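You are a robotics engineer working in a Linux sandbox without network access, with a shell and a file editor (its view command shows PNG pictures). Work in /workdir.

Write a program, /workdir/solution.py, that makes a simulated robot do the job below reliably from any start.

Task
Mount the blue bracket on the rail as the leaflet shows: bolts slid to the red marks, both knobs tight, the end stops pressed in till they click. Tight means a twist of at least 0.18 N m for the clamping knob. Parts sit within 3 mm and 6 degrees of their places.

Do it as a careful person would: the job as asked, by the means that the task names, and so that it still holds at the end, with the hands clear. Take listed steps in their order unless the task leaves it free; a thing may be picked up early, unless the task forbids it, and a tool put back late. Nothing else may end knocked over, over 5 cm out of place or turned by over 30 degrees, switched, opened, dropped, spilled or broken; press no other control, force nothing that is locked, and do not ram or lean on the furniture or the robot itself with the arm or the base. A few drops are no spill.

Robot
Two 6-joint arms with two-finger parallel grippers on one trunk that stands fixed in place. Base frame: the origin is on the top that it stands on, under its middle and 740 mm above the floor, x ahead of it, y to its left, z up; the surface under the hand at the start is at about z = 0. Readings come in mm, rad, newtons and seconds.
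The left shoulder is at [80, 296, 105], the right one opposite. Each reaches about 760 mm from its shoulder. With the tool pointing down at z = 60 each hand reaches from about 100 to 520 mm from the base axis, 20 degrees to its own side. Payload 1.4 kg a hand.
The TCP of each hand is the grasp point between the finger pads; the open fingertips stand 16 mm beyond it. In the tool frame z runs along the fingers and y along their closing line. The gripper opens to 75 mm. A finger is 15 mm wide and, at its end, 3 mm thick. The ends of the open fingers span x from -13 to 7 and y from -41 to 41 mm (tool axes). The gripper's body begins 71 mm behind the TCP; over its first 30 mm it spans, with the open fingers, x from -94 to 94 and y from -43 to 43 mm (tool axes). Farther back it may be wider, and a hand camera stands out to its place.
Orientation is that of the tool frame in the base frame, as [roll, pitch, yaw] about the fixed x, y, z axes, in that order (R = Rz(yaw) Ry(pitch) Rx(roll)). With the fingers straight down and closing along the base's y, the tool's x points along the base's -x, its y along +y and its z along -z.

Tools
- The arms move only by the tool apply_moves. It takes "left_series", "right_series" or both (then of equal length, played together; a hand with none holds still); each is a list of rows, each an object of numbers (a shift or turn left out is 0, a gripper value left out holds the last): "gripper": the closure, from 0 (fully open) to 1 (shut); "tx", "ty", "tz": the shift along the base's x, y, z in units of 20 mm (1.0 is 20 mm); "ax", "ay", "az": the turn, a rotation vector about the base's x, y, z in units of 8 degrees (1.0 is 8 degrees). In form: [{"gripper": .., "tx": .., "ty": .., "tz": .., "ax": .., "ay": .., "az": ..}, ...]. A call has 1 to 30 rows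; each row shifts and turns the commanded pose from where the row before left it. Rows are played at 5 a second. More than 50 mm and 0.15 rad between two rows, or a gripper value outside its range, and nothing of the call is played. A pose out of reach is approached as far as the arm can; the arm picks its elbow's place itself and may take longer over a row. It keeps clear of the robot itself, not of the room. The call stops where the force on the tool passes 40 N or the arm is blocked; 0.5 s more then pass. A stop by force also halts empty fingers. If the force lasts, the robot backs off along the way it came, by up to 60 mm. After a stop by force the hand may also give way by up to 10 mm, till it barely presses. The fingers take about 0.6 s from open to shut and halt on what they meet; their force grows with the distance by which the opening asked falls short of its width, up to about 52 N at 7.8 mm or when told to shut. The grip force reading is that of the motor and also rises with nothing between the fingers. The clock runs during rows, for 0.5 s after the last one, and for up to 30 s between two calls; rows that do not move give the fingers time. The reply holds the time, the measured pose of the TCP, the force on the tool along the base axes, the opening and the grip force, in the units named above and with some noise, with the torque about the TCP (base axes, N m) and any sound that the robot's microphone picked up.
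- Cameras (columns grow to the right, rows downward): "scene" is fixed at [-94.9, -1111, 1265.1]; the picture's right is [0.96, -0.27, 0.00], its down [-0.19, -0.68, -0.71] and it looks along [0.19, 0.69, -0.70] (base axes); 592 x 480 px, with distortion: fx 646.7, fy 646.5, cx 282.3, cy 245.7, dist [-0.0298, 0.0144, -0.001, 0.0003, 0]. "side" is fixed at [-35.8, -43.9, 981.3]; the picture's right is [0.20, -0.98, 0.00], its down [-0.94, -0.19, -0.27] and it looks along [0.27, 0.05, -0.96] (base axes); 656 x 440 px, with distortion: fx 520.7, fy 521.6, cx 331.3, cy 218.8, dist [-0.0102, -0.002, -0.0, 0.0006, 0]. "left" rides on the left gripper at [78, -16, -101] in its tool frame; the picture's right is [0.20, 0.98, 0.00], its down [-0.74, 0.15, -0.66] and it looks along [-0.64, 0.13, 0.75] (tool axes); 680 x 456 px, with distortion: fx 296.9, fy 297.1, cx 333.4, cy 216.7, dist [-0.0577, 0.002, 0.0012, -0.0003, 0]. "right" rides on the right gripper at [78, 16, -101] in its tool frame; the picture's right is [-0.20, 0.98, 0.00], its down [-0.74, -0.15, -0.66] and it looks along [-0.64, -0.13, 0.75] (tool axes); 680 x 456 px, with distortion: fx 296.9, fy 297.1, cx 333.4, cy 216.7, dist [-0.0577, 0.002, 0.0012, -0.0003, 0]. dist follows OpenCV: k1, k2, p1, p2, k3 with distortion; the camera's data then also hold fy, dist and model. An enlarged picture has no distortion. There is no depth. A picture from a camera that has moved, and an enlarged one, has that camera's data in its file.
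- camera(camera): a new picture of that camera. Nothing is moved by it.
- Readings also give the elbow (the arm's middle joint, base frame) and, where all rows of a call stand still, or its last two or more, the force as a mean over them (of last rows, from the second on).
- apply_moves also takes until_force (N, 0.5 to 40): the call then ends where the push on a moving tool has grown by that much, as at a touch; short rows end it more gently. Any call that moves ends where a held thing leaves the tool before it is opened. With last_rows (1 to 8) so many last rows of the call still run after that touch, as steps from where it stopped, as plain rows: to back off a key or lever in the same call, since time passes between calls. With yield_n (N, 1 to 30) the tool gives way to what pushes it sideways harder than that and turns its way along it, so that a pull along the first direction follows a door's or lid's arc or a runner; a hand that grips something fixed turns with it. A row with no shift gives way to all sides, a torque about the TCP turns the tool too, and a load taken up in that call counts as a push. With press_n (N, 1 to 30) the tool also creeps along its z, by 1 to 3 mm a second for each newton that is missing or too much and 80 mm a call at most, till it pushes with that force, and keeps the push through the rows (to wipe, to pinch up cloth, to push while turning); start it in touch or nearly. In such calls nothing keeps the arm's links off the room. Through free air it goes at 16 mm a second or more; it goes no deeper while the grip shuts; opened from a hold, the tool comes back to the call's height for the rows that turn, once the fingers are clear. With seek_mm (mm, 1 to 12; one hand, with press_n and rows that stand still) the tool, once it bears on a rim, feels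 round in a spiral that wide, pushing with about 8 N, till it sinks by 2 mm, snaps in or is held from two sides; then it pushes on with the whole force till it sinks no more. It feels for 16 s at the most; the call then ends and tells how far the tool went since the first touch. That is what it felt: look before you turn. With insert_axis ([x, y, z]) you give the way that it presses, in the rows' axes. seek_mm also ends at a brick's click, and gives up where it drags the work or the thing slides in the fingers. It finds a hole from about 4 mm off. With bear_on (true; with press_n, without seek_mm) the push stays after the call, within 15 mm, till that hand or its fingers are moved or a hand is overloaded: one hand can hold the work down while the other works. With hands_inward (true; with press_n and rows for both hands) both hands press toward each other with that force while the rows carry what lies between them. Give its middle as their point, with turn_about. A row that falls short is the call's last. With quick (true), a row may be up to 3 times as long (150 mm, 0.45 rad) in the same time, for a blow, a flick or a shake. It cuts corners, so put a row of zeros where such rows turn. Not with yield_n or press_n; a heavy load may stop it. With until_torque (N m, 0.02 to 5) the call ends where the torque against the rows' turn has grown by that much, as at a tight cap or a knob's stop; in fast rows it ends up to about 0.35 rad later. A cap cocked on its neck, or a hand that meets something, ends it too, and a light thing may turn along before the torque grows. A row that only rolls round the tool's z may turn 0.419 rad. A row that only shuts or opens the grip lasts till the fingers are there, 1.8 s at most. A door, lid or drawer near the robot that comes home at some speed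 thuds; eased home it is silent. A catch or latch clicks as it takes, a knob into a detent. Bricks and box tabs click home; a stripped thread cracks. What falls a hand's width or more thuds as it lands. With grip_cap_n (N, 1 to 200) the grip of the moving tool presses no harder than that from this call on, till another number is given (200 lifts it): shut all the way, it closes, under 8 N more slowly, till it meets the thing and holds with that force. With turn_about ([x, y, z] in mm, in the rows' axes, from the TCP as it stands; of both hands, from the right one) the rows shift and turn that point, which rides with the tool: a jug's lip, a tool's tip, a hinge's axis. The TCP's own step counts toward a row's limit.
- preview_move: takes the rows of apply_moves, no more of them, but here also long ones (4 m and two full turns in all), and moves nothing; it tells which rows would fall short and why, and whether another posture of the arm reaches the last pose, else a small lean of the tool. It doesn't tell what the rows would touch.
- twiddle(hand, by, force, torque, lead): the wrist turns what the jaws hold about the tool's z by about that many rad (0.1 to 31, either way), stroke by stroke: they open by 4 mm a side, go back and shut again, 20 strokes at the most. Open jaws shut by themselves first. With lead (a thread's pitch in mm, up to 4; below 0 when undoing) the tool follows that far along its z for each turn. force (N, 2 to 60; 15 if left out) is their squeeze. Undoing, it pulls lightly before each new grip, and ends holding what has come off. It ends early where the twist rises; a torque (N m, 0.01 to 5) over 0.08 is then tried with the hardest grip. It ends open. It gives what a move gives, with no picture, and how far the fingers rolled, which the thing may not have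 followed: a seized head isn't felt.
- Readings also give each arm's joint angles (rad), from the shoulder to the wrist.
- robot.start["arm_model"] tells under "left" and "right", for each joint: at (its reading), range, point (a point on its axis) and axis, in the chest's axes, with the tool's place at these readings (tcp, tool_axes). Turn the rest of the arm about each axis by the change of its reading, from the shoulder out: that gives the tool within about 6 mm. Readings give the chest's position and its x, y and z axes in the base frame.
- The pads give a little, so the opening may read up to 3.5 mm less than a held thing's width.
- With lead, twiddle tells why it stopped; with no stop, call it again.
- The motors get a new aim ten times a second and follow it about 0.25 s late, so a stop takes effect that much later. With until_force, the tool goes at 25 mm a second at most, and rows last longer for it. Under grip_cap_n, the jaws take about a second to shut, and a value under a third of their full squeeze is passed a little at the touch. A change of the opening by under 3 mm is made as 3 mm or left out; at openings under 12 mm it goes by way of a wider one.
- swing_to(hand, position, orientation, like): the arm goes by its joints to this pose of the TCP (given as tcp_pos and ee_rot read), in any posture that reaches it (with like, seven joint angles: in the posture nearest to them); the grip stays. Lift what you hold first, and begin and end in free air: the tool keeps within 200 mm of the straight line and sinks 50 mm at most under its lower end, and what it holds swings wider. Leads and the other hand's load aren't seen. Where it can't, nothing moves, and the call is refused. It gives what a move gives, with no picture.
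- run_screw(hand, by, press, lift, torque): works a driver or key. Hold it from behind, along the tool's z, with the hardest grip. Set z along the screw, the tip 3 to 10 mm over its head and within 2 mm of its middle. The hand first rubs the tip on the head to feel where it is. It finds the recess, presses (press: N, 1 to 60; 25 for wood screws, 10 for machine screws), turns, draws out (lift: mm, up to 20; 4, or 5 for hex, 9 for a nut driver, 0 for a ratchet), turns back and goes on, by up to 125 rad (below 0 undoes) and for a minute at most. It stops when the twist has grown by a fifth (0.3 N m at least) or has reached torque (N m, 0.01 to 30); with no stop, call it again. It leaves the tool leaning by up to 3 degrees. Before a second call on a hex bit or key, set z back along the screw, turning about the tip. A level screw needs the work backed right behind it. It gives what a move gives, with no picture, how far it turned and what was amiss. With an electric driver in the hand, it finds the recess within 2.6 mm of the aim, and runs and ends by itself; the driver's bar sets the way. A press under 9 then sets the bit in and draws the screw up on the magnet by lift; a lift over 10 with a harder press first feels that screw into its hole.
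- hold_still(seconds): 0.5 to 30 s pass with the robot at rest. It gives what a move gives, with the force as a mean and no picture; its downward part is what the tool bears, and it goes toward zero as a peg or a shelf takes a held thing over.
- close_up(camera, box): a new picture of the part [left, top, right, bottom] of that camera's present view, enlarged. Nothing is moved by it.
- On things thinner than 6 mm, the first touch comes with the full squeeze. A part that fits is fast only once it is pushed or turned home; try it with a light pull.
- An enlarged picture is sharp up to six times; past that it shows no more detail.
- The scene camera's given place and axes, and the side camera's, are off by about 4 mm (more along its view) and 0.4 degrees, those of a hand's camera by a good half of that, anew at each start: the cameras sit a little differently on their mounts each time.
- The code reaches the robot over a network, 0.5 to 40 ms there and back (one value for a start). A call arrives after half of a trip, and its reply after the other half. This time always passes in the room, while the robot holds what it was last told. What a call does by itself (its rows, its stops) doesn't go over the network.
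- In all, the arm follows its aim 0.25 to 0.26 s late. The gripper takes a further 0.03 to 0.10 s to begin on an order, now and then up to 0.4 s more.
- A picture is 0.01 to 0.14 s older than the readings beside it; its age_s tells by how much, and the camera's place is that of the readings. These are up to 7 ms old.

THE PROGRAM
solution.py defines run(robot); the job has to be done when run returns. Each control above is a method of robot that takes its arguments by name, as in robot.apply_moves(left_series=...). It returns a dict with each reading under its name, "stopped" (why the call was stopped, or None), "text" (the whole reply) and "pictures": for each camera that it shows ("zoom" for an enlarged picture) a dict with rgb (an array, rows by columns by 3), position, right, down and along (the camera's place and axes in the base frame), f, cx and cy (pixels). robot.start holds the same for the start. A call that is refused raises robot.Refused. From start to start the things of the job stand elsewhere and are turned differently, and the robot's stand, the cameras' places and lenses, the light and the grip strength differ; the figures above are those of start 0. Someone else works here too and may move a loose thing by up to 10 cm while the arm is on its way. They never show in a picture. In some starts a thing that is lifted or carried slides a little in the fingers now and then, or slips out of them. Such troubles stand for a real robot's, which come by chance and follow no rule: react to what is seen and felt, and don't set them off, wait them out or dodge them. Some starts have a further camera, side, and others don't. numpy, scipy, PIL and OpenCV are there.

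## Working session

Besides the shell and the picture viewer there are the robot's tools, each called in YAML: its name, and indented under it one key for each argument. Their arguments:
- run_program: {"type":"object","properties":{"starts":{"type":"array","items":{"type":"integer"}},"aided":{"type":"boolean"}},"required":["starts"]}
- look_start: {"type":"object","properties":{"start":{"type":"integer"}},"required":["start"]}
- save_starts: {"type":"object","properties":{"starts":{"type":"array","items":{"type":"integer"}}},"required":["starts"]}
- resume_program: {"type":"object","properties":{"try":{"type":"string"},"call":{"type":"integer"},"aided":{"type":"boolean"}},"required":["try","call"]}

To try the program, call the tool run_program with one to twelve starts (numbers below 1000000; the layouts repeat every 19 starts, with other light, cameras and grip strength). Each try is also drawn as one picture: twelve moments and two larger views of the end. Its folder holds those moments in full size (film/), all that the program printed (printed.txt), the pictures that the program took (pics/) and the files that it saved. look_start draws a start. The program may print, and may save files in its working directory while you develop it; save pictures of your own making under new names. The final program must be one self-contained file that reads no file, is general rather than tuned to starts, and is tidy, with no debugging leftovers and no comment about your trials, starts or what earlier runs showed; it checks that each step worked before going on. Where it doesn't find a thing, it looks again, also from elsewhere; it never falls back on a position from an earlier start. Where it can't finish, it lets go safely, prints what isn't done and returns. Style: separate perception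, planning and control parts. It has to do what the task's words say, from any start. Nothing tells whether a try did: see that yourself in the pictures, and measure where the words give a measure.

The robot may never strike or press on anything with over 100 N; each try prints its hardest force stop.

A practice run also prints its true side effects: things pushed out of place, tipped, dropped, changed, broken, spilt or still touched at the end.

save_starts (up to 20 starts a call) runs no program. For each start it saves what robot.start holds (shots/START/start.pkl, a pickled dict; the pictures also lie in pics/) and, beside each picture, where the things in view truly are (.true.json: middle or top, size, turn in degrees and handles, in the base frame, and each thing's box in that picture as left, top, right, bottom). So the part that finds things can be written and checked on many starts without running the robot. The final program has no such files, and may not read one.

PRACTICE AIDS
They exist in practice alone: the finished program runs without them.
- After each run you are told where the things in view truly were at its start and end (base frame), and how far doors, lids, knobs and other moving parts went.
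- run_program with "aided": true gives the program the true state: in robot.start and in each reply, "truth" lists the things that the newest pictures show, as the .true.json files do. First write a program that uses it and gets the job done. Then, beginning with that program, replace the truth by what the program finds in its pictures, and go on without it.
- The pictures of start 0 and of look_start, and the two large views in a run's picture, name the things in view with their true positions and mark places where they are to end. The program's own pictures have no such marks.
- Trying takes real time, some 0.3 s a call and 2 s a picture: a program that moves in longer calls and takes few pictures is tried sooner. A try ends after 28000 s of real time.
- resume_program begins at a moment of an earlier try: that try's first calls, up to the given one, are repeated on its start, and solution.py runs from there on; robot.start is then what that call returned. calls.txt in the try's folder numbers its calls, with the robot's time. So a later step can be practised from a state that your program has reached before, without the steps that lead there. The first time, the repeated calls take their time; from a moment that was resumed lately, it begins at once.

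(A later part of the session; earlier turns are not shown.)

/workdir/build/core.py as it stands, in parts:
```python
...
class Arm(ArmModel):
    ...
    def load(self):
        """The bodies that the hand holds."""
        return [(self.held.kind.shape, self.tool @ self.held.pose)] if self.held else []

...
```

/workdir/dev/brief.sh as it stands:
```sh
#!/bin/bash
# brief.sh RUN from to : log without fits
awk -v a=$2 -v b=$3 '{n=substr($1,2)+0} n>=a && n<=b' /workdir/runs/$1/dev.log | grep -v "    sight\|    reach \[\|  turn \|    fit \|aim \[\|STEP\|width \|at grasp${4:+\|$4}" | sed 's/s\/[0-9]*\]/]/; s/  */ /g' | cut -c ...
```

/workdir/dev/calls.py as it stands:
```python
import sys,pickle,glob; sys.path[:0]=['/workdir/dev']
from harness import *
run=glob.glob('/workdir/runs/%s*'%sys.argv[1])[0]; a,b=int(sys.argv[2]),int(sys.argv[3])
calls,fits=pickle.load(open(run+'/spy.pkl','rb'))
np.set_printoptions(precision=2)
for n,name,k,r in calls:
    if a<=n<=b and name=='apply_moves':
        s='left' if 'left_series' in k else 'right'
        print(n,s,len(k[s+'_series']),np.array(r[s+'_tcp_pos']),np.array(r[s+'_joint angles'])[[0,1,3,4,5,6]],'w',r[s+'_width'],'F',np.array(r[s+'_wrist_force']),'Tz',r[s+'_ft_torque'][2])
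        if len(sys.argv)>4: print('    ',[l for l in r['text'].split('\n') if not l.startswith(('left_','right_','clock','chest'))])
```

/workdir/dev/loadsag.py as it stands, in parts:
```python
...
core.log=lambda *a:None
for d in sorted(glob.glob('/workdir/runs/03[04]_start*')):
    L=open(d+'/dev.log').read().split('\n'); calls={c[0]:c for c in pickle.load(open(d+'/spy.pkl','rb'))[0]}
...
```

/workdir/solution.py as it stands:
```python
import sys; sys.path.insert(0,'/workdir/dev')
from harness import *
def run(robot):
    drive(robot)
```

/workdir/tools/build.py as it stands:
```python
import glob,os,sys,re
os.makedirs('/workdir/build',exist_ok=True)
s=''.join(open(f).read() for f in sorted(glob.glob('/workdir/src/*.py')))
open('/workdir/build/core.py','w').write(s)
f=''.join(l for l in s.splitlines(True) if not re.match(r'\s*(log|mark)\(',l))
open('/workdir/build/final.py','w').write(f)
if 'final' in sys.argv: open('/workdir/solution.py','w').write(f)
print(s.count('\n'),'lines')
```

run_program:
  starts: [97,101,102,103,104,105,108,110,112,113,115,129]

```text
start 97: the program ran to its end; ended at 1969 s after 1267 calls; force stops 0; side effects: none; picture: runs/036_start97/film.png
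truly, at the start (base frame, mm): slotted rail middle [234.0, -8.0, 27.0], turned 5.0 degrees; angle bracket middle [297.0, -205.0, 35.0], turned -90.0 degrees; short slot bolt middle [284.0, 217.0, 28.0], turned 81.0 degrees; gold washer middle [227.0, 318.0, 23.0], turned -106.0 degrees; short slot bolt middle [355.0, 305.0, 6.0], turned 163.0 degrees; gold washer middle [208.0, 250.0, 23.0], turned -106.0 degrees; clamping knob middle [142.0, -172.0, 14.0], turned -173.0 degrees; end stop middle [237.0, -315.0, 24.0], turned -90.0 degrees; clamping knob middle [207.0, -214.0, 24.0], turned -65.0 degrees; end stop middle [297.0, -315.0, 24.0], turned -90.0 degrees; short bolt board middle [253.0, 300.0, 12.0], turned -106.0 degrees; bracket board middle [265.0, -240.0, 10.0], turned -90.0 degrees; rail leaflet middle [514.0, 116.0, 133.0], turned -96.0 degrees
truly, at the end (base frame, mm): slotted rail middle [234.0, -8.0, 27.0], turned 5.0 degrees; angle bracket middle [233.0, -2.0, 77.0], turned 5.0 degrees; short slot bolt middle [272.0, -4.0, 59.0], turned 1.0 degrees; gold washer middle [196.0, -12.0, 61.0], turned 68.0 degrees; short slot bolt middle [196.0, -11.0, 59.0], turned 1.0 degrees; gold washer middle [273.0, -4.0, 61.0], turned -138.0 degrees; clamping knob middle [196.0, -11.0, 75.0], turned 46.0 degrees; end stop middle [312.0, -1.0, 58.0], turned 5.0 degrees; clamping knob middle [272.0, -4.0, 75.0], turned -42.0 degrees; end stop middle [156.0, -15.0, 58.0], turned -175.0 degrees; blue cloth middle [135.0, -682.0, 20.0], its own corners [[141.0, -562.0, 1.0], [179.0, -674.0, 3.0], [58.0, -740.0, 1.0], [79.0, -615.0, 1.0]], 29% lying open; short bolt board middle [253.0, 300.0, 12.0], turned -106.0 degrees; bracket board middle [265.0, -240.0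, 10.0], turned -90.0 degrees
undone []

start 101: the program ran to its end; ended at 1765 s after 1052 calls; force stops 0; side effects: none; picture: runs/036_start101/film.png
truly, at the start (base frame, mm): slotted rail middle [268.0, -78.0, 27.0], turned 149.0 degrees; angle bracket middle [332.0, -296.0, 35.0], turned -134.0 degrees; short slot bolt middle [247.0, 306.0, 6.0], turned -49.0 degrees; gold washer middle [236.0, 180.0, 23.0], turned -74.0 degrees; short slot bolt middle [202.0, 232.0, 28.0], turned -101.0 degrees; gold washer middle [255.0, 113.0, 23.0], turned -74.0 degrees; clamping knob middle [225.0, -271.0, 24.0], turned -90.0 degrees; end stop middle [237.0, -415.0, 24.0], turned -90.0 degrees; clamping knob middle [227.0, -354.0, 24.0], turned -81.0 degrees; end stop middle [297.0, -415.0, 24.0], turned -90.0 degrees; bracket board middle [265.0, -340.0, 10.0], turned -90.0 degrees; short bolt board middle [268.0, 179.0, 12.0], turned -74.0 degrees; rail leaflet middle [555.0, -87.0, 133.0], turned -84.0 degrees
truly, at the end (base frame, mm): slotted rail middle [268.0, -78.0, 27.0], turned 149.0 degrees; angle bracket middle [263.0, -82.0, 77.0], turned 149.0 degrees; short slot bolt middle [236.0, -59.0, 59.0], turned 145.0 degrees; gold washer middle [302.0, -98.0, 61.0], turned -127.0 degrees; short slot bolt middle [302.0, -98.0, 59.0], turned -35.0 degrees; gold washer middle [236.0, -59.0, 61.0], turned 82.0 degrees; clamping knob middle [236.0, -59.0, 75.0], turned 49.0 degrees; end stop middle [335.0, -118.0, 58.0], turned -30.0 degrees; clamping knob middle [302.0, -98.0, 75.0], turned 34.0 degrees; end stop middle [201.0, -38.0, 58.0], turned 149.0 degrees; blue cloth middle [135.0, -782.0, 20.0], its own corners [[141.0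, -662.0, 1.0], [179.0, -774.0, 3.0], [58.0, -840.0, 1.0], [79.0, -715.0, 1.0]], 29% lying open; bracket board middle [265.0, -340.0, 10.0], turned -90.0 degrees; short bolt board middle [268.0, 179.0, 12.0], turned -74.0 degrees
undone []

start 102: the program ran to its end; ended at 1945 s after 1170 calls; force stops 0; side effects: none; picture: runs/036_start102/film.png
truly, at the start (base frame, mm): slotted rail middle [192.0, -2.0, 27.0], turned -40.0 degrees; angle bracket middle [297.0, -205.0, 35.0], turned -90.0 degrees; short slot bolt middle [339.0, 339.0, 9.0], turned -73.0 degrees; gold washer middle [209.0, 323.0, 23.0], turned -67.0 degrees; short slot bolt middle [266.0, 323.0, 28.0], turned -173.0 degrees; gold washer middle [236.0, 258.0, 23.0], turned -67.0 degrees; clamping knob middle [225.0, -171.0, 24.0], turned -90.0 degrees; end stop middle [237.0, -315.0, 24.0], turned -90.0 degrees; clamping knob middle [238.0, -260.0, 24.0], turned -114.0 degrees; end stop middle [297.0, -315.0, 24.0], turned -90.0 degrees; bracket board middle [265.0, -240.0, 10.0], turned -90.0 degrees; short bolt board middle [241.0, 325.0, 12.0], turned -67.0 degrees; rail leaflet middle [542.0, 110.0, 133.0], turned -103.0 degrees; left tub board middle [460.0, 395.0, -229.0], turned -90.0 degrees
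truly, at the end (base frame, mm): slotted rail middle [192.0, -2.0, 27.0], turned -40.0 degrees; angle bracket middle [196.0, 3.0, 77.0], turned -40.0 degrees; short slot bolt middle [221.0, -27.0, 59.0], turned -44.0 degrees; gold washer middle [162.0, 23.0, 61.0], turned 179.0 degrees; short slot bolt middle [162.0, 23.0, 59.0], turned -45.0 degrees; gold washer middle [221.0, -27.0, 61.0], turned 108.0 degrees; clamping knob middle [221.0, -27.0, 75.0], turned 58.0 degrees; end stop middle [251.0, -52.0, 58.0], turned -40.0 degrees; clamping knob middle [162.0, 23.0, 75.0], turned 12.0 degrees; end stop middle [133.0, 48.0, 58.0], turned 140.0 degrees; blue cloth middle [135.0, -682.0, 20.0], its own corners [[141.0, -562.0, 1.0], [179.0, -674.0, 3.0], [58.0, -740.0, 1.0], [79.0, -615.0, 1.0]], 29% lying open; short bolt board middle [241.0, 325.0, 12.0], turned -67.0 degrees; bracket board middle [264.0, -240.0, 10.0], turned -90.0 degrees
undone []

start 103: the program ran to its end; ended at 1812 s after 1196 calls; force stops 0; side effects: none; picture: runs/036_start103/film.png
truly, at the start (base frame, mm): slotted rail middle [242.0, 42.0, 27.0], turned 176.0 degrees; angle bracket middle [296.0, -122.0, 35.0], turned -91.0 degrees; short slot bolt middle [312.0, 478.0, 28.0], turned -96.0 degrees; gold washer middle [263.0, 389.0, 23.0], turned -70.0 degrees; short slot bolt middle [310.0, 433.0, 28.0], turned 7.0 degrees; gold washer middle [287.0, 323.0, 23.0], turned -70.0 degrees; clamping knob middle [154.0, -60.0, 12.0], turned 53.0 degrees; end stop middle [233.0, -231.0, 24.0], turned -91.0 degrees; clamping knob middle [223.0, -155.0, 24.0], turned -91.0 degrees; end stop middle [345.0, -232.0, 7.0], turned -6.0 degrees; short bolt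 board middle [295.0, 390.0, 12.0], turned -70.0 degrees; rail leaflet middle [531.0, 122.0, 133.0], turned -88.0 degrees; bracket board middle [263.0, -157.0, 10.0], turned -91.0 degrees; blue cloth middle [135.0, -582.0, 20.0], its own corners [[141.0, -462.0, 1.0], [179.0, -574.0, 3.0], [58.0, -640.0, 1.0], [79.0, -515.0, 1.0]], 29% lying open
truly, at the end (base frame, mm): slotted rail middle [242.0, 42.0, 27.0], turned 176.0 degrees; angle bracket middle [241.0, 36.0, 77.0], turned 176.0 degrees; short slot bolt middle [280.0, 40.0, 59.0], turned 172.0 degrees; gold washer middle [205.0, 44.0, 61.0], turned -53.0 degrees; short slot bolt middle [204.0, 44.0, 59.0], turned 172.0 degrees; gold washer middle [280.0, 39.0, 61.0], turned 9.0 degrees; clamping knob middle [280.0, 40.0, 75.0], turned 69.0 degrees; end stop middle [164.0, 47.0, 58.0], turned -4.0 degrees; clamping knob middle [204.0, 44.0, 75.0], turned 17.0 degrees; end stop middle [320.0, 37.0, 58.0], turned -5.0 degrees; blue cloth middle [135.0, -582.0, 18.0], its own corners [[141.0, -462.0, 1.0], [179.0, -573.0, 1.0], [58.0, -640.0, 1.0], [79.0, -515.0, 1.0]], 29% lying open; short bolt board middle [295.0, 390.0, 12.0], turned -70.0 degrees
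undone []

start 104: the program ran to its end; ended at 1897 s after 1222 calls; force stops 0; side effects: none; picture: runs/036_start104/film.png
truly, at the start (base frame, mm): slotted rail middle [197.0, 31.0, 27.0], turned -4.0 degrees; angle bracket middle [297.0, -205.0, 35.0], turned -90.0 degrees; short slot bolt middle [277.0, 386.0, 28.0], turned 77.0 degrees; gold washer middle [207.0, 324.0, 23.0], turned -92.0 degrees; short slot bolt middle [294.0, 244.0, 28.0], turned -92.0 degrees; gold washer middle [205.0, 254.0, 23.0], turned -92.0 degrees; clamping knob middle [225.0, -171.0, 24.0], turned -90.0 degrees; end stop middle [237.0, -315.0, 24.0], turned -90.0 degrees; clamping knob middle [230.0, -261.0, 24.0], turned 47.0 degrees; end stop middle [322.0, -305.0, 19.0], turned 11.0 degrees; bracket board middle [265.0, -240.0, 10.0], turned -90.0 degrees; short bolt board middle [237.0, 313.0, 12.0], turned -92.0 degrees; rail leaflet middle [544.0, 32.0, 133.0], turned -87.0 degrees
truly, at the end (base frame, mm): slotted rail middle [197.0, 31.0, 27.0], turned -4.0 degrees; angle bracket middle [198.0, 36.0, 77.0], turned -3.0 degrees; short slot bolt middle [160.0, 33.0, 59.0], turned -7.0 degrees; gold washer middle [236.0, 29.0, 61.0], turned 78.0 degrees; short slot bolt middle [236.0, 29.0, 59.0], turned 172.0 degrees; gold washer middle [160.0, 34.0, 61.0], turned 107.0 degrees; clamping knob middle [160.0, 33.0, 75.0], turned 28.0 degrees; end stop middle [119.0, 36.0, 58.0], turned 177.0 degrees; clamping knob middle [236.0, 29.0, 75.0], turned 119.0 degrees; end stop middle [275.0, 26.0, 58.0], turned -4.0 degrees; blue cloth middle [135.0, -682.0, 20.0], its own corners [[141.0, -562.0, 1.0], [179.0, -674.0, 2.0], [58.0, -740.0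, 1.0], [79.0, -615.0, 1.0]], 29% lying open; short bolt board middle [237.0, 313.0, 12.0], turned -92.0 degrees; bracket board middle [265.0, -240.0, 10.0], turned -90.0 degrees
undone []

start 105: the program ran to its end; ended at 1889 s after 1193 calls; force stops 0; side effects: none; picture: runs/036_start105/film.png
truly, at the start (base frame, mm): slotted rail middle [200.0, -19.0, 27.0], turned 170.0 degrees; angle bracket middle [288.0, -193.0, 35.0], turned 73.0 degrees; short slot bolt middle [271.0, 310.0, 28.0], turned 152.0 degrees; gold washer middle [182.0, 327.0, 23.0], turned -83.0 degrees; short slot bolt middle [236.0, 395.0, 28.0], turned -170.0 degrees; gold washer middle [190.0, 258.0, 23.0], turned -83.0 degrees; clamping knob middle [175.0, -171.0, 24.0], turned -90.0 degrees; end stop middle [187.0, -315.0, 24.0], turned -90.0 degrees; clamping knob middle [185.0, -226.0, 24.0], turned 149.0 degrees; end stop middle [288.0, -307.0, 15.0], turned 0.0 degrees; short bolt board middle [213.0, 321.0, 12.0], turned -83.0 degrees; bracket board middle [215.0, -240.0, 10.0], turned -90.0 degrees; rail leaflet middle [527.0, -2.0, 133.0], turned -86.0 degrees
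truly, at the end (base frame, mm): slotted rail middle [200.0, -19.0, 27.0], turned 170.0 degrees; angle bracket middle [201.0, -24.0, 77.0], turned 170.0 degrees; short slot bolt middle [238.0, -26.0, 59.0], turned -14.0 degrees; gold washer middle [162.0, -12.0, 61.0], turned -140.0 degrees; short slot bolt middle [163.0, -12.0, 59.0], turned 166.0 degrees; gold washer middle [237.0, -26.0, 61.0], turned 15.0 degrees; clamping knob middle [163.0, -12.0, 75.0], turned -46.0 degrees; end stop middle [277.0, -33.0, 58.0], turned -10.0 degrees; clamping knob middle [238.0, -26.0, 75.0], turned -41.0 degrees; end stop middle [123.0, -5.0, 58.0], turned -10.0 degrees; blue cloth middle [85.0, -682.0, 20.0], its own corners [[91.0, -562.0, 1.0], [129.0, -674.0, 3.0], [8.0, -740.0, 1.0], [29.0, -615.0, 1.0]], 29% lying open; short bolt board middle [213.0, 321.0, 12.0], turned -83.0 degrees; bracket board middle [215.0, -240.0, 10.0], turned -90.0 degrees
undone []

start 108: the program ran to its end; ended at 2132 s after 1307 calls; force stops 0; side effects: none; picture: runs/036_start108/film.png
truly, at the start (base frame, mm): slotted rail middle [236.0, 40.0, 27.0], turned -4.0 degrees; angle bracket middle [325.0, -260.0, 35.0], turned 139.0 degrees; short slot bolt middle [326.0, 254.0, 28.0], turned 96.0 degrees; gold washer middle [238.0, 246.0, 23.0], turned -87.0 degrees; short slot bolt middle [223.0, 111.0, 6.0], turned -90.0 degrees; gold washer middle [242.0, 176.0, 23.0], turned -87.0 degrees; clamping knob middle [184.0, -192.0, 15.0], turned -90.0 degrees; end stop middle [237.0, -365.0, 24.0], turned -90.0 degrees; clamping knob middle [225.0, -289.0, 24.0], turned -90.0 degrees; end stop middle [297.0, -365.0, 24.0], turned -90.0 degrees; bracket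 board middle [265.0, -290.0, 10.0], turned -90.0 degrees; short bolt board middle [269.0, 238.0, 12.0], turned -87.0 degrees; rail leaflet middle [532.0, -20.0, 133.0], turned -99.0 degrees
truly, at the end (base frame, mm): slotted rail middle [236.0, 40.0, 27.0], turned -4.0 degrees; angle bracket middle [237.0, 46.0, 77.0], turned -4.0 degrees; short slot bolt middle [198.0, 43.0, 59.0], turned -8.0 degrees; gold washer middle [274.0, 38.0, 61.0], turned 117.0 degrees; short slot bolt middle [273.0, 37.0, 59.0], turned 172.0 degrees; gold washer middle [198.0, 42.0, 61.0], turned 112.0 degrees; clamping knob middle [198.0, 43.0, 75.0], turned 113.0 degrees; end stop middle [314.0, 35.0, 58.0], turned -5.0 degrees; clamping knob middle [273.0, 37.0, 75.0], turned 37.0 degrees; end stop middle [158.0, 45.0, 58.0], turned 174.0 degrees; blue cloth middle [135.0, -732.0, 20.0], its own corners [[141.0, -612.0, 1.0], [179.0, -724.0, 3.0], [58.0, -790.0, 1.0], [79.0, -665.0, 1.0]], 29% lying open; bracket board middle [265.0, -290.0, 10.0], turned -90.0 degrees; short bolt board middle [269.0, 238.0, 12.0], turned -87.0 degrees
undone []

start 110: the program ran to its end; ended at 2460 s after 1476 calls; force stops 0; side effects: none; picture: runs/036_start110/film.png
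truly, at the start (base frame, mm): slotted rail middle [196.0, 116.0, 27.0], turned -4.0 degrees; angle bracket middle [247.0, -224.0, 35.0], turned -111.0 degrees; short slot bolt middle [263.0, 324.0, 28.0], turned -163.0 degrees; gold washer middle [180.0, 295.0, 23.0], turned -90.0 degrees; short slot bolt middle [171.0, 423.0, 9.0], turned 12.0 degrees; gold washer middle [180.0, 225.0, 23.0], turned -90.0 degrees; clamping knob middle [88.0, -148.0, 12.0], turned 131.0 degrees; end stop middle [187.0, -315.0, 24.0], turned -90.0 degrees; clamping knob middle [175.0, -239.0, 24.0], turned -90.0 degrees; end stop middle [247.0, -315.0, 24.0], turned -90.0 degrees; short bolt board middle [210.0, 285.0, 12.0], turned -90.0 degrees; rail leaflet middle [513.0, 101.0, 133.0], turned -97.0 degrees; bracket board middle [215.0, -240.0, 10.0], turned -90.0 degrees
truly, at the end (base frame, mm): slotted rail middle [196.0, 116.0, 27.0], turned -4.0 degrees; angle bracket middle [197.0, 122.0, 77.0], turned -5.0 degrees; short slot bolt middle [158.0, 119.0, 59.0], turned 172.0 degrees; gold washer middle [159.0, 119.0, 61.0], turned 141.0 degrees; gold washer middle [233.0, 114.0, 61.0], turned 175.0 degrees; clamping knob middle [158.0, 119.0, 75.0], turned -143.0 degrees; end stop middle [118.0, 121.0, 58.0], turned 175.0 degrees; clamping knob middle [233.0, 113.0, 75.0], turned 19.0 degrees; end stop middle [274.0, 111.0, 58.0], turned -4.0 degrees; blue cloth middle [85.0, -682.0, 20.0], its own corners [[91.0, -562.0, 1.0], [129.0, -674.0, 3.0], [8.0, -740.0, 1.0], [29.0, -615.0, 1.0]], 29% lying open; short bolt board middle [210.0, 285.0, 12.0], turned -90.0 degrees; bracket board middle [215.0, -240.0, 10.0], turned -90.0 degrees
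undone []

start 112: the program ran to its end; ended at 2412 s after 1591 calls; force stops 0; side effects: none; picture: runs/036_start112/film.png
truly, at the start (base frame, mm): slotted rail middle [225.0, 5.0, 27.0], turned -50.0 degrees; angle bracket middle [308.0, -195.0, 35.0], turned 85.0 degrees; short slot bolt middle [302.0, 347.0, 28.0], turned 74.0 degrees; gold washer middle [212.0, 285.0, 23.0], turned -107.0 degrees; short slot bolt middle [218.0, 328.0, 28.0], turned 104.0 degrees; gold washer middle [191.0, 218.0, 23.0], turned -107.0 degrees; clamping knob middle [186.0, -178.0, 15.0], turned 90.0 degrees; end stop middle [237.0, -315.0, 24.0], turned -90.0 degrees; clamping knob middle [225.0, -239.0, 24.0], turned -90.0 degrees; end stop middle [297.0, -315.0, 24.0], turned -90.0 degrees; bracket board middle [265.0, -240.0, 10.0], turned -90.0 degrees; short bolt board middle [237.0, 267.0, 12.0], turned -107.0 degrees; rail leaflet middle [555.0, 80.0, 133.0], turned -99.0 degrees
truly, at the end (base frame, mm): slotted rail middle [225.0, 5.0, 27.0], turned -50.0 degrees; angle bracket middle [228.0, 9.0, 77.0], turned -49.0 degrees; short slot bolt middle [200.0, 34.0, 59.0], turned -54.0 degrees; gold washer middle [200.0, 34.0, 61.0], turned 48.0 degrees; short slot bolt middle [249.0, -24.0, 59.0], turned 126.0 degrees; gold washer middle [250.0, -24.0, 61.0], turned 94.0 degrees; clamping knob middle [249.0, -24.0, 75.0], turned 1.0 degrees; end stop middle [275.0, -54.0, 58.0], turned -50.0 degrees; clamping knob middle [200.0, 34.0, 75.0], turned 28.0 degrees; end stop middle [175.0, 65.0, 58.0], turned 130.0 degrees; blue cloth middle [135.0, -682.0, 20.0], its own corners [[141.0, -562.0, 1.0], [179.0, -674.0, 3.0], [58.0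, -740.0, 1.0], [79.0, -615.0, 1.0]], 29% lying open; short bolt board middle [237.0, 267.0, 12.0], turned -107.0 degrees; bracket board middle [265.0, -240.0, 10.0], turned -90.0 degrees
undone []

start 113: the program ran to its end; ended at 1822 s after 1128 calls; force stops 0; side effects: none; picture: runs/036_start113/film.png
truly, at the start (base frame, mm): slotted rail middle [204.0, 24.0, 27.0], turned 67.0 degrees; angle bracket middle [297.0, -205.0, 35.0], turned -90.0 degrees; short slot bolt middle [278.0, 255.0, 28.0], turned -160.0 degrees; gold washer middle [229.0, 318.0, 23.0], turned -109.0 degrees; short slot bolt middle [257.0, 158.0, 6.0], turned -109.0 degrees; gold washer middle [207.0, 252.0, 23.0], turned -109.0 degrees; clamping knob middle [225.0, -171.0, 24.0], turned -90.0 degrees; end stop middle [237.0, -315.0, 24.0], turned -90.0 degrees; clamping knob middle [225.0, -239.0, 24.0], turned -90.0 degrees; end stop middle [348.0, -294.0, 11.0], turned 25.0 degrees; short bolt board middle [255.0, 299.0, 12.0], turned -109.0 degrees; bracket board middle [265.0, -240.0, 10.0], turned -90.0 degrees; rail leaflet middle [505.0, 44.0, 133.0], turned -75.0 degrees
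truly, at the end (base frame, mm): slotted rail middle [204.0, 24.0, 27.0], turned 67.0 degrees; angle bracket middle [199.0, 25.0, 77.0], turned 66.0 degrees; short slot bolt middle [219.0, 59.0, 59.0], turned -117.0 degrees; gold washer middle [189.0, -12.0, 61.0], turned -143.0 degrees; short slot bolt middle [189.0, -11.0, 59.0], turned 63.0 degrees; gold washer middle [219.0, 60.0, 61.0], turned -101.0 degrees; clamping knob middle [189.0, -11.0, 75.0], turned -149.0 degrees; end stop middle [173.0, -48.0, 58.0], turned 67.0 degrees; clamping knob middle [219.0, 59.0, 75.0], turned 17.0 degrees; end stop middle [235.0, 96.0, 58.0], turned 67.0 degrees; blue cloth middle [135.0, -682.0, 20.0], its own corners [[141.0, -562.0, 1.0], [179.0, -674.0, 3.0], [58.0, -740.0, 1.0], [79.0, -615.0, 1.0]], 29% lying open; short bolt board middle [255.0, 299.0, 12.0], turned -109.0 degrees; bracket board middle [265.0, -240.0, 10.0], turned -90.0 degrees
undone []

start 115: the program ran to its end; ended at 2116 s after 1268 calls; force stops 0; side effects: none; picture: runs/036_start115/film.png
truly, at the start (base frame, mm): slotted rail middle [213.0, -6.0, 27.0], turned -28.0 degrees; angle bracket middle [343.0, -158.0, 33.0], turned -172.0 degrees; short slot bolt middle [305.0, 405.0, 6.0], turned -90.0 degrees; gold washer middle [220.0, 299.0, 23.0], turned -98.0 degrees; short slot bolt middle [288.0, 154.0, 6.0], turned -84.0 degrees; gold washer middle [210.0, 230.0, 23.0], turned -98.0 degrees; clamping knob middle [217.0, -176.0, 24.0], turned -108.0 degrees; end stop middle [237.0, -315.0, 24.0], turned -90.0 degrees; clamping knob middle [225.0, -239.0, 24.0], turned -90.0 degrees; end stop middle [338.0, -326.0, 15.0], turned 0.0 degrees; bracket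 board middle [265.0, -240.0, 10.0], turned -90.0 degrees; short bolt board middle [248.0, 285.0, 12.0], turned -98.0 degrees; rail leaflet middle [556.0, 114.0, 133.0], turned -80.0 degrees
truly, at the end (base frame, mm): slotted rail middle [213.0, -6.0, 27.0], turned -28.0 degrees; angle bracket middle [215.0, -1.0, 77.0], turned -28.0 degrees; short slot bolt middle [178.0, 13.0, 59.0], turned 148.0 degrees; gold washer middle [247.0, -24.0, 61.0], turned 59.0 degrees; short slot bolt middle [247.0, -24.0, 59.0], turned 149.0 degrees; gold washer middle [179.0, 12.0, 61.0], turned 88.0 degrees; clamping knob middle [247.0, -24.0, 75.0], turned -68.0 degrees; end stop middle [144.0, 31.0, 58.0], turned -28.0 degrees; clamping knob middle [178.0, 13.0, 75.0], turned 53.0 degrees; end stop middle [282.0, -43.0, 58.0], turned 151.0 degrees; blue cloth middle [135.0, -682.0, 20.0], its own corners [[141.0, -562.0, 1.0], [179.0, -674.0, 3.0], [58.0, -740.0, 1.0], [79.0, -615.0, 1.0]], 29% lying open; short bolt board middle [248.0, 285.0, 12.0], turned -98.0 degrees; bracket board middle [265.0, -240.0, 10.0], turned -90.0 degrees
undone []

start 129: the program ran to its end; ended at 2283 s after 1384 calls; force stops 0; side effects: none; picture: runs/036_start129/film.png
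truly, at the start (base frame, mm): slotted rail middle [196.0, 116.0, 27.0], turned -4.0 degrees; angle bracket middle [247.0, -224.0, 35.0], turned -111.0 degrees; short slot bolt middle [263.0, 324.0, 28.0], turned -163.0 degrees; gold washer middle [180.0, 295.0, 23.0], turned -90.0 degrees; short slot bolt middle [171.0, 423.0, 9.0], turned 12.0 degrees; gold washer middle [180.0, 225.0, 23.0], turned -90.0 degrees; clamping knob middle [88.0, -148.0, 12.0], turned 131.0 degrees; end stop middle [187.0, -315.0, 24.0], turned -90.0 degrees; clamping knob middle [175.0, -239.0, 24.0], turned -90.0 degrees; end stop middle [247.0, -315.0, 24.0], turned -90.0 degrees; short bolt board middle [210.0, 285.0, 12.0], turned -90.0 degrees; rail leaflet middle [513.0, 101.0, 133.0], turned -97.0 degrees; bracket board middle [215.0, -240.0, 10.0], turned -90.0 degrees
truly, at the end (base frame, mm): slotted rail middle [196.0, 116.0, 27.0], turned -4.0 degrees; angle bracket middle [196.0, 122.0, 77.0], turned -4.0 degrees; short slot bolt middle [159.0, 119.0, 59.0], turned 172.0 degrees; gold washer middle [159.0, 118.0, 61.0], turned 117.0 degrees; short slot bolt middle [233.0, 114.0, 59.0], turned 172.0 degrees; gold washer middle [234.0, 114.0, 61.0], turned -148.0 degrees; clamping knob middle [159.0, 119.0, 75.0], turned -118.0 degrees; end stop middle [118.0, 121.0, 58.0], turned -5.0 degrees; clamping knob middle [233.0, 114.0, 75.0], turned 36.0 degrees; end stop middle [274.0, 111.0, 58.0], turned -7.0 degrees; blue cloth middle [85.0, -682.0, 20.0], its own corners [[91.0, -562.0, 1.0], [129.0, -674.0, 3.0], [8.0, -740.0, 1.0], [29.0, -615.0, 1.0]], 29% lying open; short bolt board middle [210.0, 285.0, 12.0], turned -90.0 degrees; bracket board middle [215.0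, -240.0, 10.0], turned -90.0 degrees
undone []
```

```bash
cd /workdir; python tools/build.py final; grep -H "TROUBLE" runs/036_start*/dev.log | cut -c6-170; sed -i 's/03\[04\]_start/036_start/' dev/loadsag.py; python dev/loadsag.py | tail -17 | head -9; python - <<'E'
import pickle,numpy as np
cs=pickle.load(open('/workdir/runs/036_start103/spy.pkl','rb'))[0]
P=np.array([[c[0],*c[3]['right_tcp_pos']] for c in cs if 'right_tcp_pos' in c[3]])
d=np.linalg.norm(P[:,1:]-(125,-540,10),axis=1); print(P[np.argsort(d)[:4]],np.sort(d)[:4])
E
grep "plan" runs/036_start103/dev.log | cut -c1-120 | tail -22
```

```text
2515 lines
036_start101/dev.log:[252 499s/835] TROUBLE the right arm stopped: stopped in row 12 (right hand): the held thing left the tool; the commanded pose is now the measur
036_start102/dev.log:[227 466s/793] TROUBLE the right arm stopped: stopped in row 6 (right hand): the held thing left the tool; the commanded pose is now the measure
036_start104/dev.log:[687 1060s/2049] TROUBLE the knob isn't where it was
036_start110/dev.log:[953 1627s/3073] TROUBLE the right arm fell short
036_start112/dev.log:[195 358s/613] TROUBLE the bolt isn't where it was
036_start112/dev.log:[216 409s/680] TROUBLE the bolt isn't where it was
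036_start112/dev.log:[249 463s/764] TROUBLE the bolt isn't where it was
036_start112/dev.log:[286 528s/859] TROUBLE the bolt isn't where it was
036_start112/dev.log:[327 596s/948] TROUBLE the fingers missed the bolt
036_start115/dev.log:[304 593s/997] TROUBLE the right arm stopped: stopped in row 9 (right hand): the held thing left the tool; the commanded pose is now the measure
036_start129/dev.log:[907 1498s/2762] TROUBLE the right arm fell short
680 [0.7 1.1 1.6 2. ]
3.0 dz 0.0 w 31 036_start97 988
2.8 dz -0.1 w 30 036_start97 1039
2.8 dz 0.4 w 31 036_start97 1072
2.6 dz -0.1 w 31 036_start97 958
2.4 dz -0.3 w 31 36_start103 456
2.3 dz 0.1 w 31 36_start113 997
2.3 dz -0.4 w 30 36_start104 1039
2.2 dz -0.1 w 30 036_start97 979
[[ 356.   275.4 -436.6   23.9]
 [ 355.   275.6 -436.4   23.9]
 [ 354.   275.1 -434.5   22.2]
 [ 353.   276.4 -435.3   47. ]] [183.04351942 183.32083897 183.87251018 187.75795589]
[113 228s/342] plan bolt left 0.6 end 1 lean 0 [310.1 433.8  87.1] 22.0 None
[168 300s/481] plan bolt left 2.2 end -1 lean 0 [311.7 483.6  83.3] 22.0 None
[171 307s/490] plan bolt left 0.7 end -1 lean 0 [313.2 480.1  88. ] 22.0 None
[212 368s/602] plan bracket right 2.1 end 0 lean 7 [ 321.8 -125.7   90.4] 17.0 None
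[217 383s/619] plan bracket right 0.6 end 0 lean 7 [ 320.1 -125.4   90.1] 17.0 None
[255 450s/729] plan washer left 3.7 end -1 lean 0 [286.6 323.4  75. ] 36.0 None
[259 462s/742] plan washer left 2.2 end -1 lean 0 [287.2 324.9  77.4] 36.0 None
[289 513s/857] plan washer left 3.9 end 1 lean 0 [261.9 389.3  73.8] 36.0 None
[292 518s/864] plan washer left 2.4 end 1 lean 0 [262.6 390.3  77.4] 36.0 None
[322 563s/963] plan knob right 25.7 end 0 lean 45 [145.5 -66.9  58.6] 43.0 [ 289.7 -430.6   24.8]
[326 580s/986] plan knob right 24.2 end 0 lean 45 [143.6 -65.4  57.4] 43.0 [ 289.7 -430.6   24.8]
[346 627s/1052] plan knob right 8.6 end -1 lean 39 [ 281.  -435.2   69.2] 43.0 None
[350 637s/1066] plan knob right 7.3 end -1 lean 39 [ 280.2 -435.5   68.1] 43.0 None
[707 1072s/2050] plan knob right 2.4 end 1 lean 7 [ 222.4 -156.9   82. ] 43.0 None
[710 1077s/2058] plan knob right 0.9 end 1 lean 8 [ 221.8 -156.6   81.4] 43.0 None
[1064 1512s/3062] plan end stop right 3.3 end 1 lean 0 [ 238.2 -235.    75. ] 44.0 None
[1067 1518s/3070] plan end stop right 1.8 end 1 lean 0 [ 234.3 -233.4   79.1] 44.0 None
[1117 1604s/3233] plan end stop right -17.4 end 0 lean 0 [ 326.1 -231.4   78. ] 0 None
[1122 1644s/3282] plan end stop right 21.4 end 0 lean 37 [ 333.9 -232.5   55.5] 44.0 [ 337.  -365.1   24.3]
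[1125 1661s/3314] plan end stop right 17.2 end 0 lean 38 [ 335.9 -234.5   61.9] 44.0 [ 337.  -365.1   24.3]
[1145 1716s/3389] plan end stop right 3.9 end -1 lean 7 [ 338.4 -361.7   65.3] 26.0 None
[1148 1723s/3397] plan end stop right 2.4 end -1 lean 8 [ 339.7 -362.    66. ] 26.0 None
```

View /workdir/runs/036_start110/film.png

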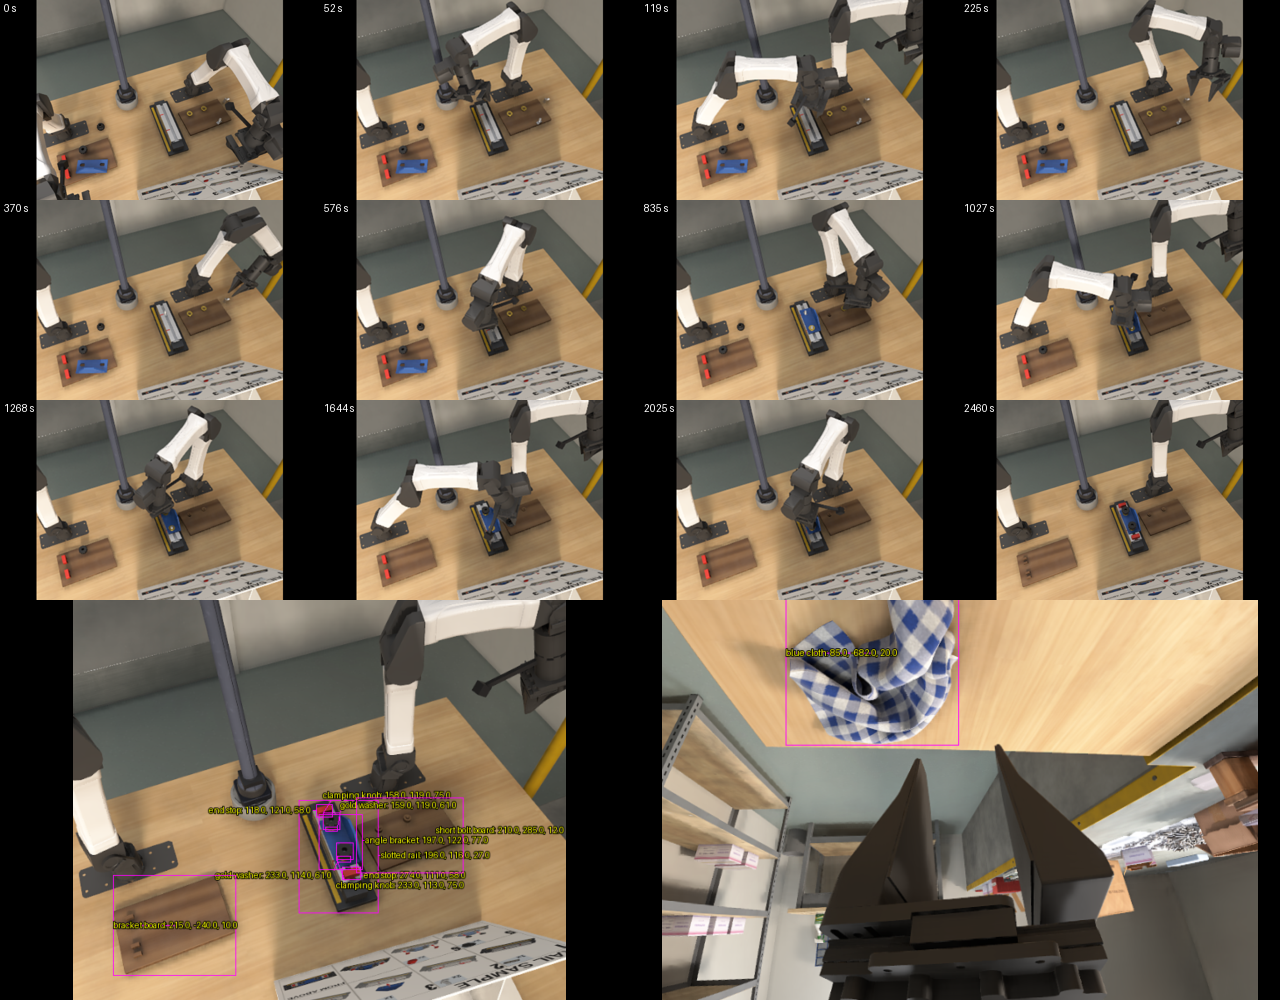

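```bash
cd /workdir; dev/brief.sh 036_start112 185 345 "  push" | grep -v "sup 0\.[012].* col" | head -50; for s in "110 945 953" "129 899 907"; do set -- $s; dev/brief.sh 036_start$1 $2 $3; python dev/calls.py 036_start$1 $2 $(($3+3)); done; python dev/show.py 036_start112 tmp/m.png $(grep "settled BOLT\|locate BOLT" runs/036_start112/dev.log | awk '{n=substr($1,2)+0} n>=190 && n<=330 {print n}' | sort -un | head -16)
```

```text
[187 334] mounted bolt -1 0.81 [ 0. -0.2 0. 1.1 0.9 -12.8]
[187 334] DONE bolt -1
[187 334] plan bolt right 2.7 end 0 lean 25 [ 300.4 -104.3 70.5] 0 None
[192 352] locate BOLT pic 192 sup 0.40 col 0.70 strain 7.1 score 0.65 [ 275.5 -111.5 44.9] tilt 11.4 0.6s
[192 352] settled BOLT pic 192 sup 0.36 col 0.54 strain 0.4 score 0.57 [ 274.4 -111.2 45.2] tilt 0.2 0.0s
[192 352] plan bolt right 2.6 end 1 lean 0 [ 274.1 -112.2 104.7] 22.0 None
[195 358] TROUBLE the bolt isn't where it was
[210 388] settled BOLT pic 210 sup 0.39 col 0.69 strain 0.9 score 0.66 [ 280.4 -102.3 33. ] tilt 150.9 0.0s
[210 388] plan bolt right 4.6 end 0 lean 25 [ 300.4 -101.4 70.5] 0 None
[213 400] locate BOLT pic 213 sup 0.35 col 0.69 strain 6.4 score 0.60 [ 275.1 -111.6 44.9] tilt 7.1 0.6s
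[213 400] settled BOLT pic 213 sup 0.44 col 0.68 strain 1.0 score 0.71 [ 280. -105.8 25.6] tilt 150.6 0.0s
[213 400] plan bolt right 3.5 end 0 lean 0 [259.8 -97.4 72. ] 0 None
[216 409] TROUBLE the bolt isn't where it was
[246 453] settled BOLT pic 246 sup 0.44 col 0.72 strain 2.3 score 0.72 [ 277.4 -104.4 31.6] tilt 162.9 0.0s
[246 453] plan bolt right 3.0 end 0 lean 0 [257.5 -96.1 72. ] 0 None
[249 463] TROUBLE the bolt isn't where it was
[280 507] settled BOLT pic 280 sup 0.38 col 0.69 strain 0.4 score 0.65 [ 280.5 -101.8 36.9] tilt 134.4 0.0s
[280 507] plan bolt right 3.8 end 0 lean 25 [303.1 -99.8 70.5] 0 None
[283 519] locate BOLT pic 283 sup 0.36 col 0.69 strain 5.1 score 0.61 [ 275.4 -111. 45.2] tilt 7.6 0.7s
[283 519] settled BOLT pic 283 sup 0.39 col 0.68 strain 2.1 score 0.65 [ 281.6 -104.2 30.1] tilt 134.7 0.0s
[283 519] plan bolt right 2.8 end 0 lean 0 [301.4 -96. 72. ] 0 None
[286 528] TROUBLE the bolt isn't where it was
[316 569] locate BOLT pic 316 sup 0.32 col 0.60 strain 1.5 score 0.56 [275.9 -82.3 57.3] tilt 5.4 0.7s
[316 569] settled BOLT pic 316 sup 0.38 col 0.61 strain 0.0 score 0.62 [275.9 -83.1 55.6] tilt 11.5 0.0s
[316 569] plan bolt right 3.3 end 1 lean 12 [271.1 -83.9 114.5] 22.0 None
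[319 577] settled BOLT pic 319 sup 0.33 col 0.64 strain 0.8 score 0.58 [275.5 -82. 53.9] tilt 13.2 0.0s
[319 577] plan bolt right 3.1 end 1 lean 13 [270.1 -81.7 112.6] 22.0 None
[327 596] TROUBLE the fingers missed the bolt
[949 1613] held 0.98 [-0.3 -0. -0.4 -6.4 -9.8 -4. ]
[953 1627] TROUBLE the right arm fell short
945 right 11 [ 178.3 -248.9   37.9] [ 0.44 -0.54  2.54  1.08  1.36 -1.15] w 42.8 F [ 1.5  0.  -0.6] Tz 0.03
946 right 1 [ 178.5 -249.3   37.9] [ 0.43 -0.54  2.54  1.08  1.36 -1.15] w 30.6 F [-0.2  0.4  0.1] Tz -0.01
947 right 13 [ 180.8 -250.    79.2] [ 0.43 -0.57  2.39  1.25  1.36 -1.16] w 30.6 F [-0.7 -0.3 -0.3] Tz 0.01
948 right 11 [ 179.7 -249.9   79.1] [ 0.42 -0.57  2.39  1.25  1.35 -1.16] w 30.6 F [0.3 0.5 0.2] Tz 0.03
950 right 23 [224.9 103.  132.5] [ 1.19  0.67  0.89  1.38  1.52 -0.33] w 30.6 F [-2.1 -5.8 -4. ] Tz 0.0
951 right 11 [228.1 107.  132.6] [ 1.19  0.67  0.88  1.36  1.52 -0.32] w 30.6 F [-1.2 -2.3 -2.6] Tz -0.01
952 right 11 [241.3 103.7 131.3] [ 1.16  0.7   0.83  1.4   1.52 -0.35] w 30.6 F [-1.6 -3.7 -2.1] Tz -0.03
953 right 14 [257.2 131.1 131.5] [ 1.16  0.79  0.67  1.5   1.37 -1.24] w 30.6 F [-3.1 -5.5 -3.2] Tz 0.0
954 right 11 [256.7 129.  153.7] [ 1.16  0.74  0.67  1.5   1.37 -1.24] w 30.6 F [-1.1 -2.1 -2.8] Tz -0.02
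955 right 8 [268.1 156.4 160. ] [ 1.16  0.74  0.68  1.37  1.36 -1.24] w 30.6 F [1.1 3.5 2.7] Tz 0.01
956 right 6 [244.7 161.5 150.8] [ 1.19  0.76  0.67  1.4   1.33 -1.21] w 30.6 F [-3.1 -7.2 -4.1] Tz 0.0
[903 1484] held 0.97 [ -0.1 -0. 0.4 -4.1 1.3 -14.3]
[907 1498] TROUBLE the right arm fell short
899 right 11 [ 178.4 -249.5   38.7] [ 0.42 -0.54  2.54  1.09  1.35 -1.16] w 42.8 F [ 0.5 -1.2 -1. ] Tz 0.0
900 right 1 [ 178.5 -249.5   38.9] [ 0.42 -0.54  2.54  1.09  1.35 -1.16] w 30.8 F [-1.2  0.3  0.2] Tz 0.0
901 right 13 [ 181.  -250.4   81.1] [ 0.41 -0.56  2.38  1.26  1.35 -1.17] w 30.8 F [-0.6  0.5 -0.4] Tz 0.01
902 right 11 [ 178.9 -249.8   78. ] [ 0.41 -0.55  2.38  1.26  1.34 -1.16] w 30.8 F [ 0.4  0.  -0.8] Tz -0.01
904 right 23 [233.5 101.3 134.4] [ 1.18  0.67  0.87  1.39  1.51 -0.33] w 30.8 F [-1.  -3.2 -2.4] Tz 0.03
905 right 11 [236.1 106.8 134.8] [ 1.18  0.67  0.87  1.37  1.52 -0.33] w 30.8 F [-1.2 -2.3 -0.9] Tz -0.03
906 right 11 [242.2 102.8 133.1] [ 1.16  0.69  0.84  1.39  1.51 -0.34] w 30.8 F [-2.9 -3.2 -2.1] Tz -0.01
907 right 14 [257.9 134.8 131.3] [ 1.15  0.82  0.63  1.52  1.35 -1.23] w 30.8 F [-1.7 -2.6 -2.8] Tz -0.02
908 right 11 [258.3 135.1 151.4] [ 1.15  0.78  0.62  1.51  1.35 -1.23] w 30.8 F [1.7 4.3 1.5] Tz -0.01
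909 right 8 [270.4 163.2 158.4] [ 1.15  0.78  0.62  1.39  1.35 -1.22] w 30.8 F [ 0.2 -0.1 -0.1] Tz -0.03
910 right 6 [248.4 172.3 153.7] [ 1.19  0.81  0.59  1.4   1.32 -1.19] w 30.8 F [-2.1 -6.2 -2.5] Tz 0.02
[192, 195, 210, 213, 216, 233, 234, 237, 238, 239, 240, 243, 246, 249, 266, 267]
```

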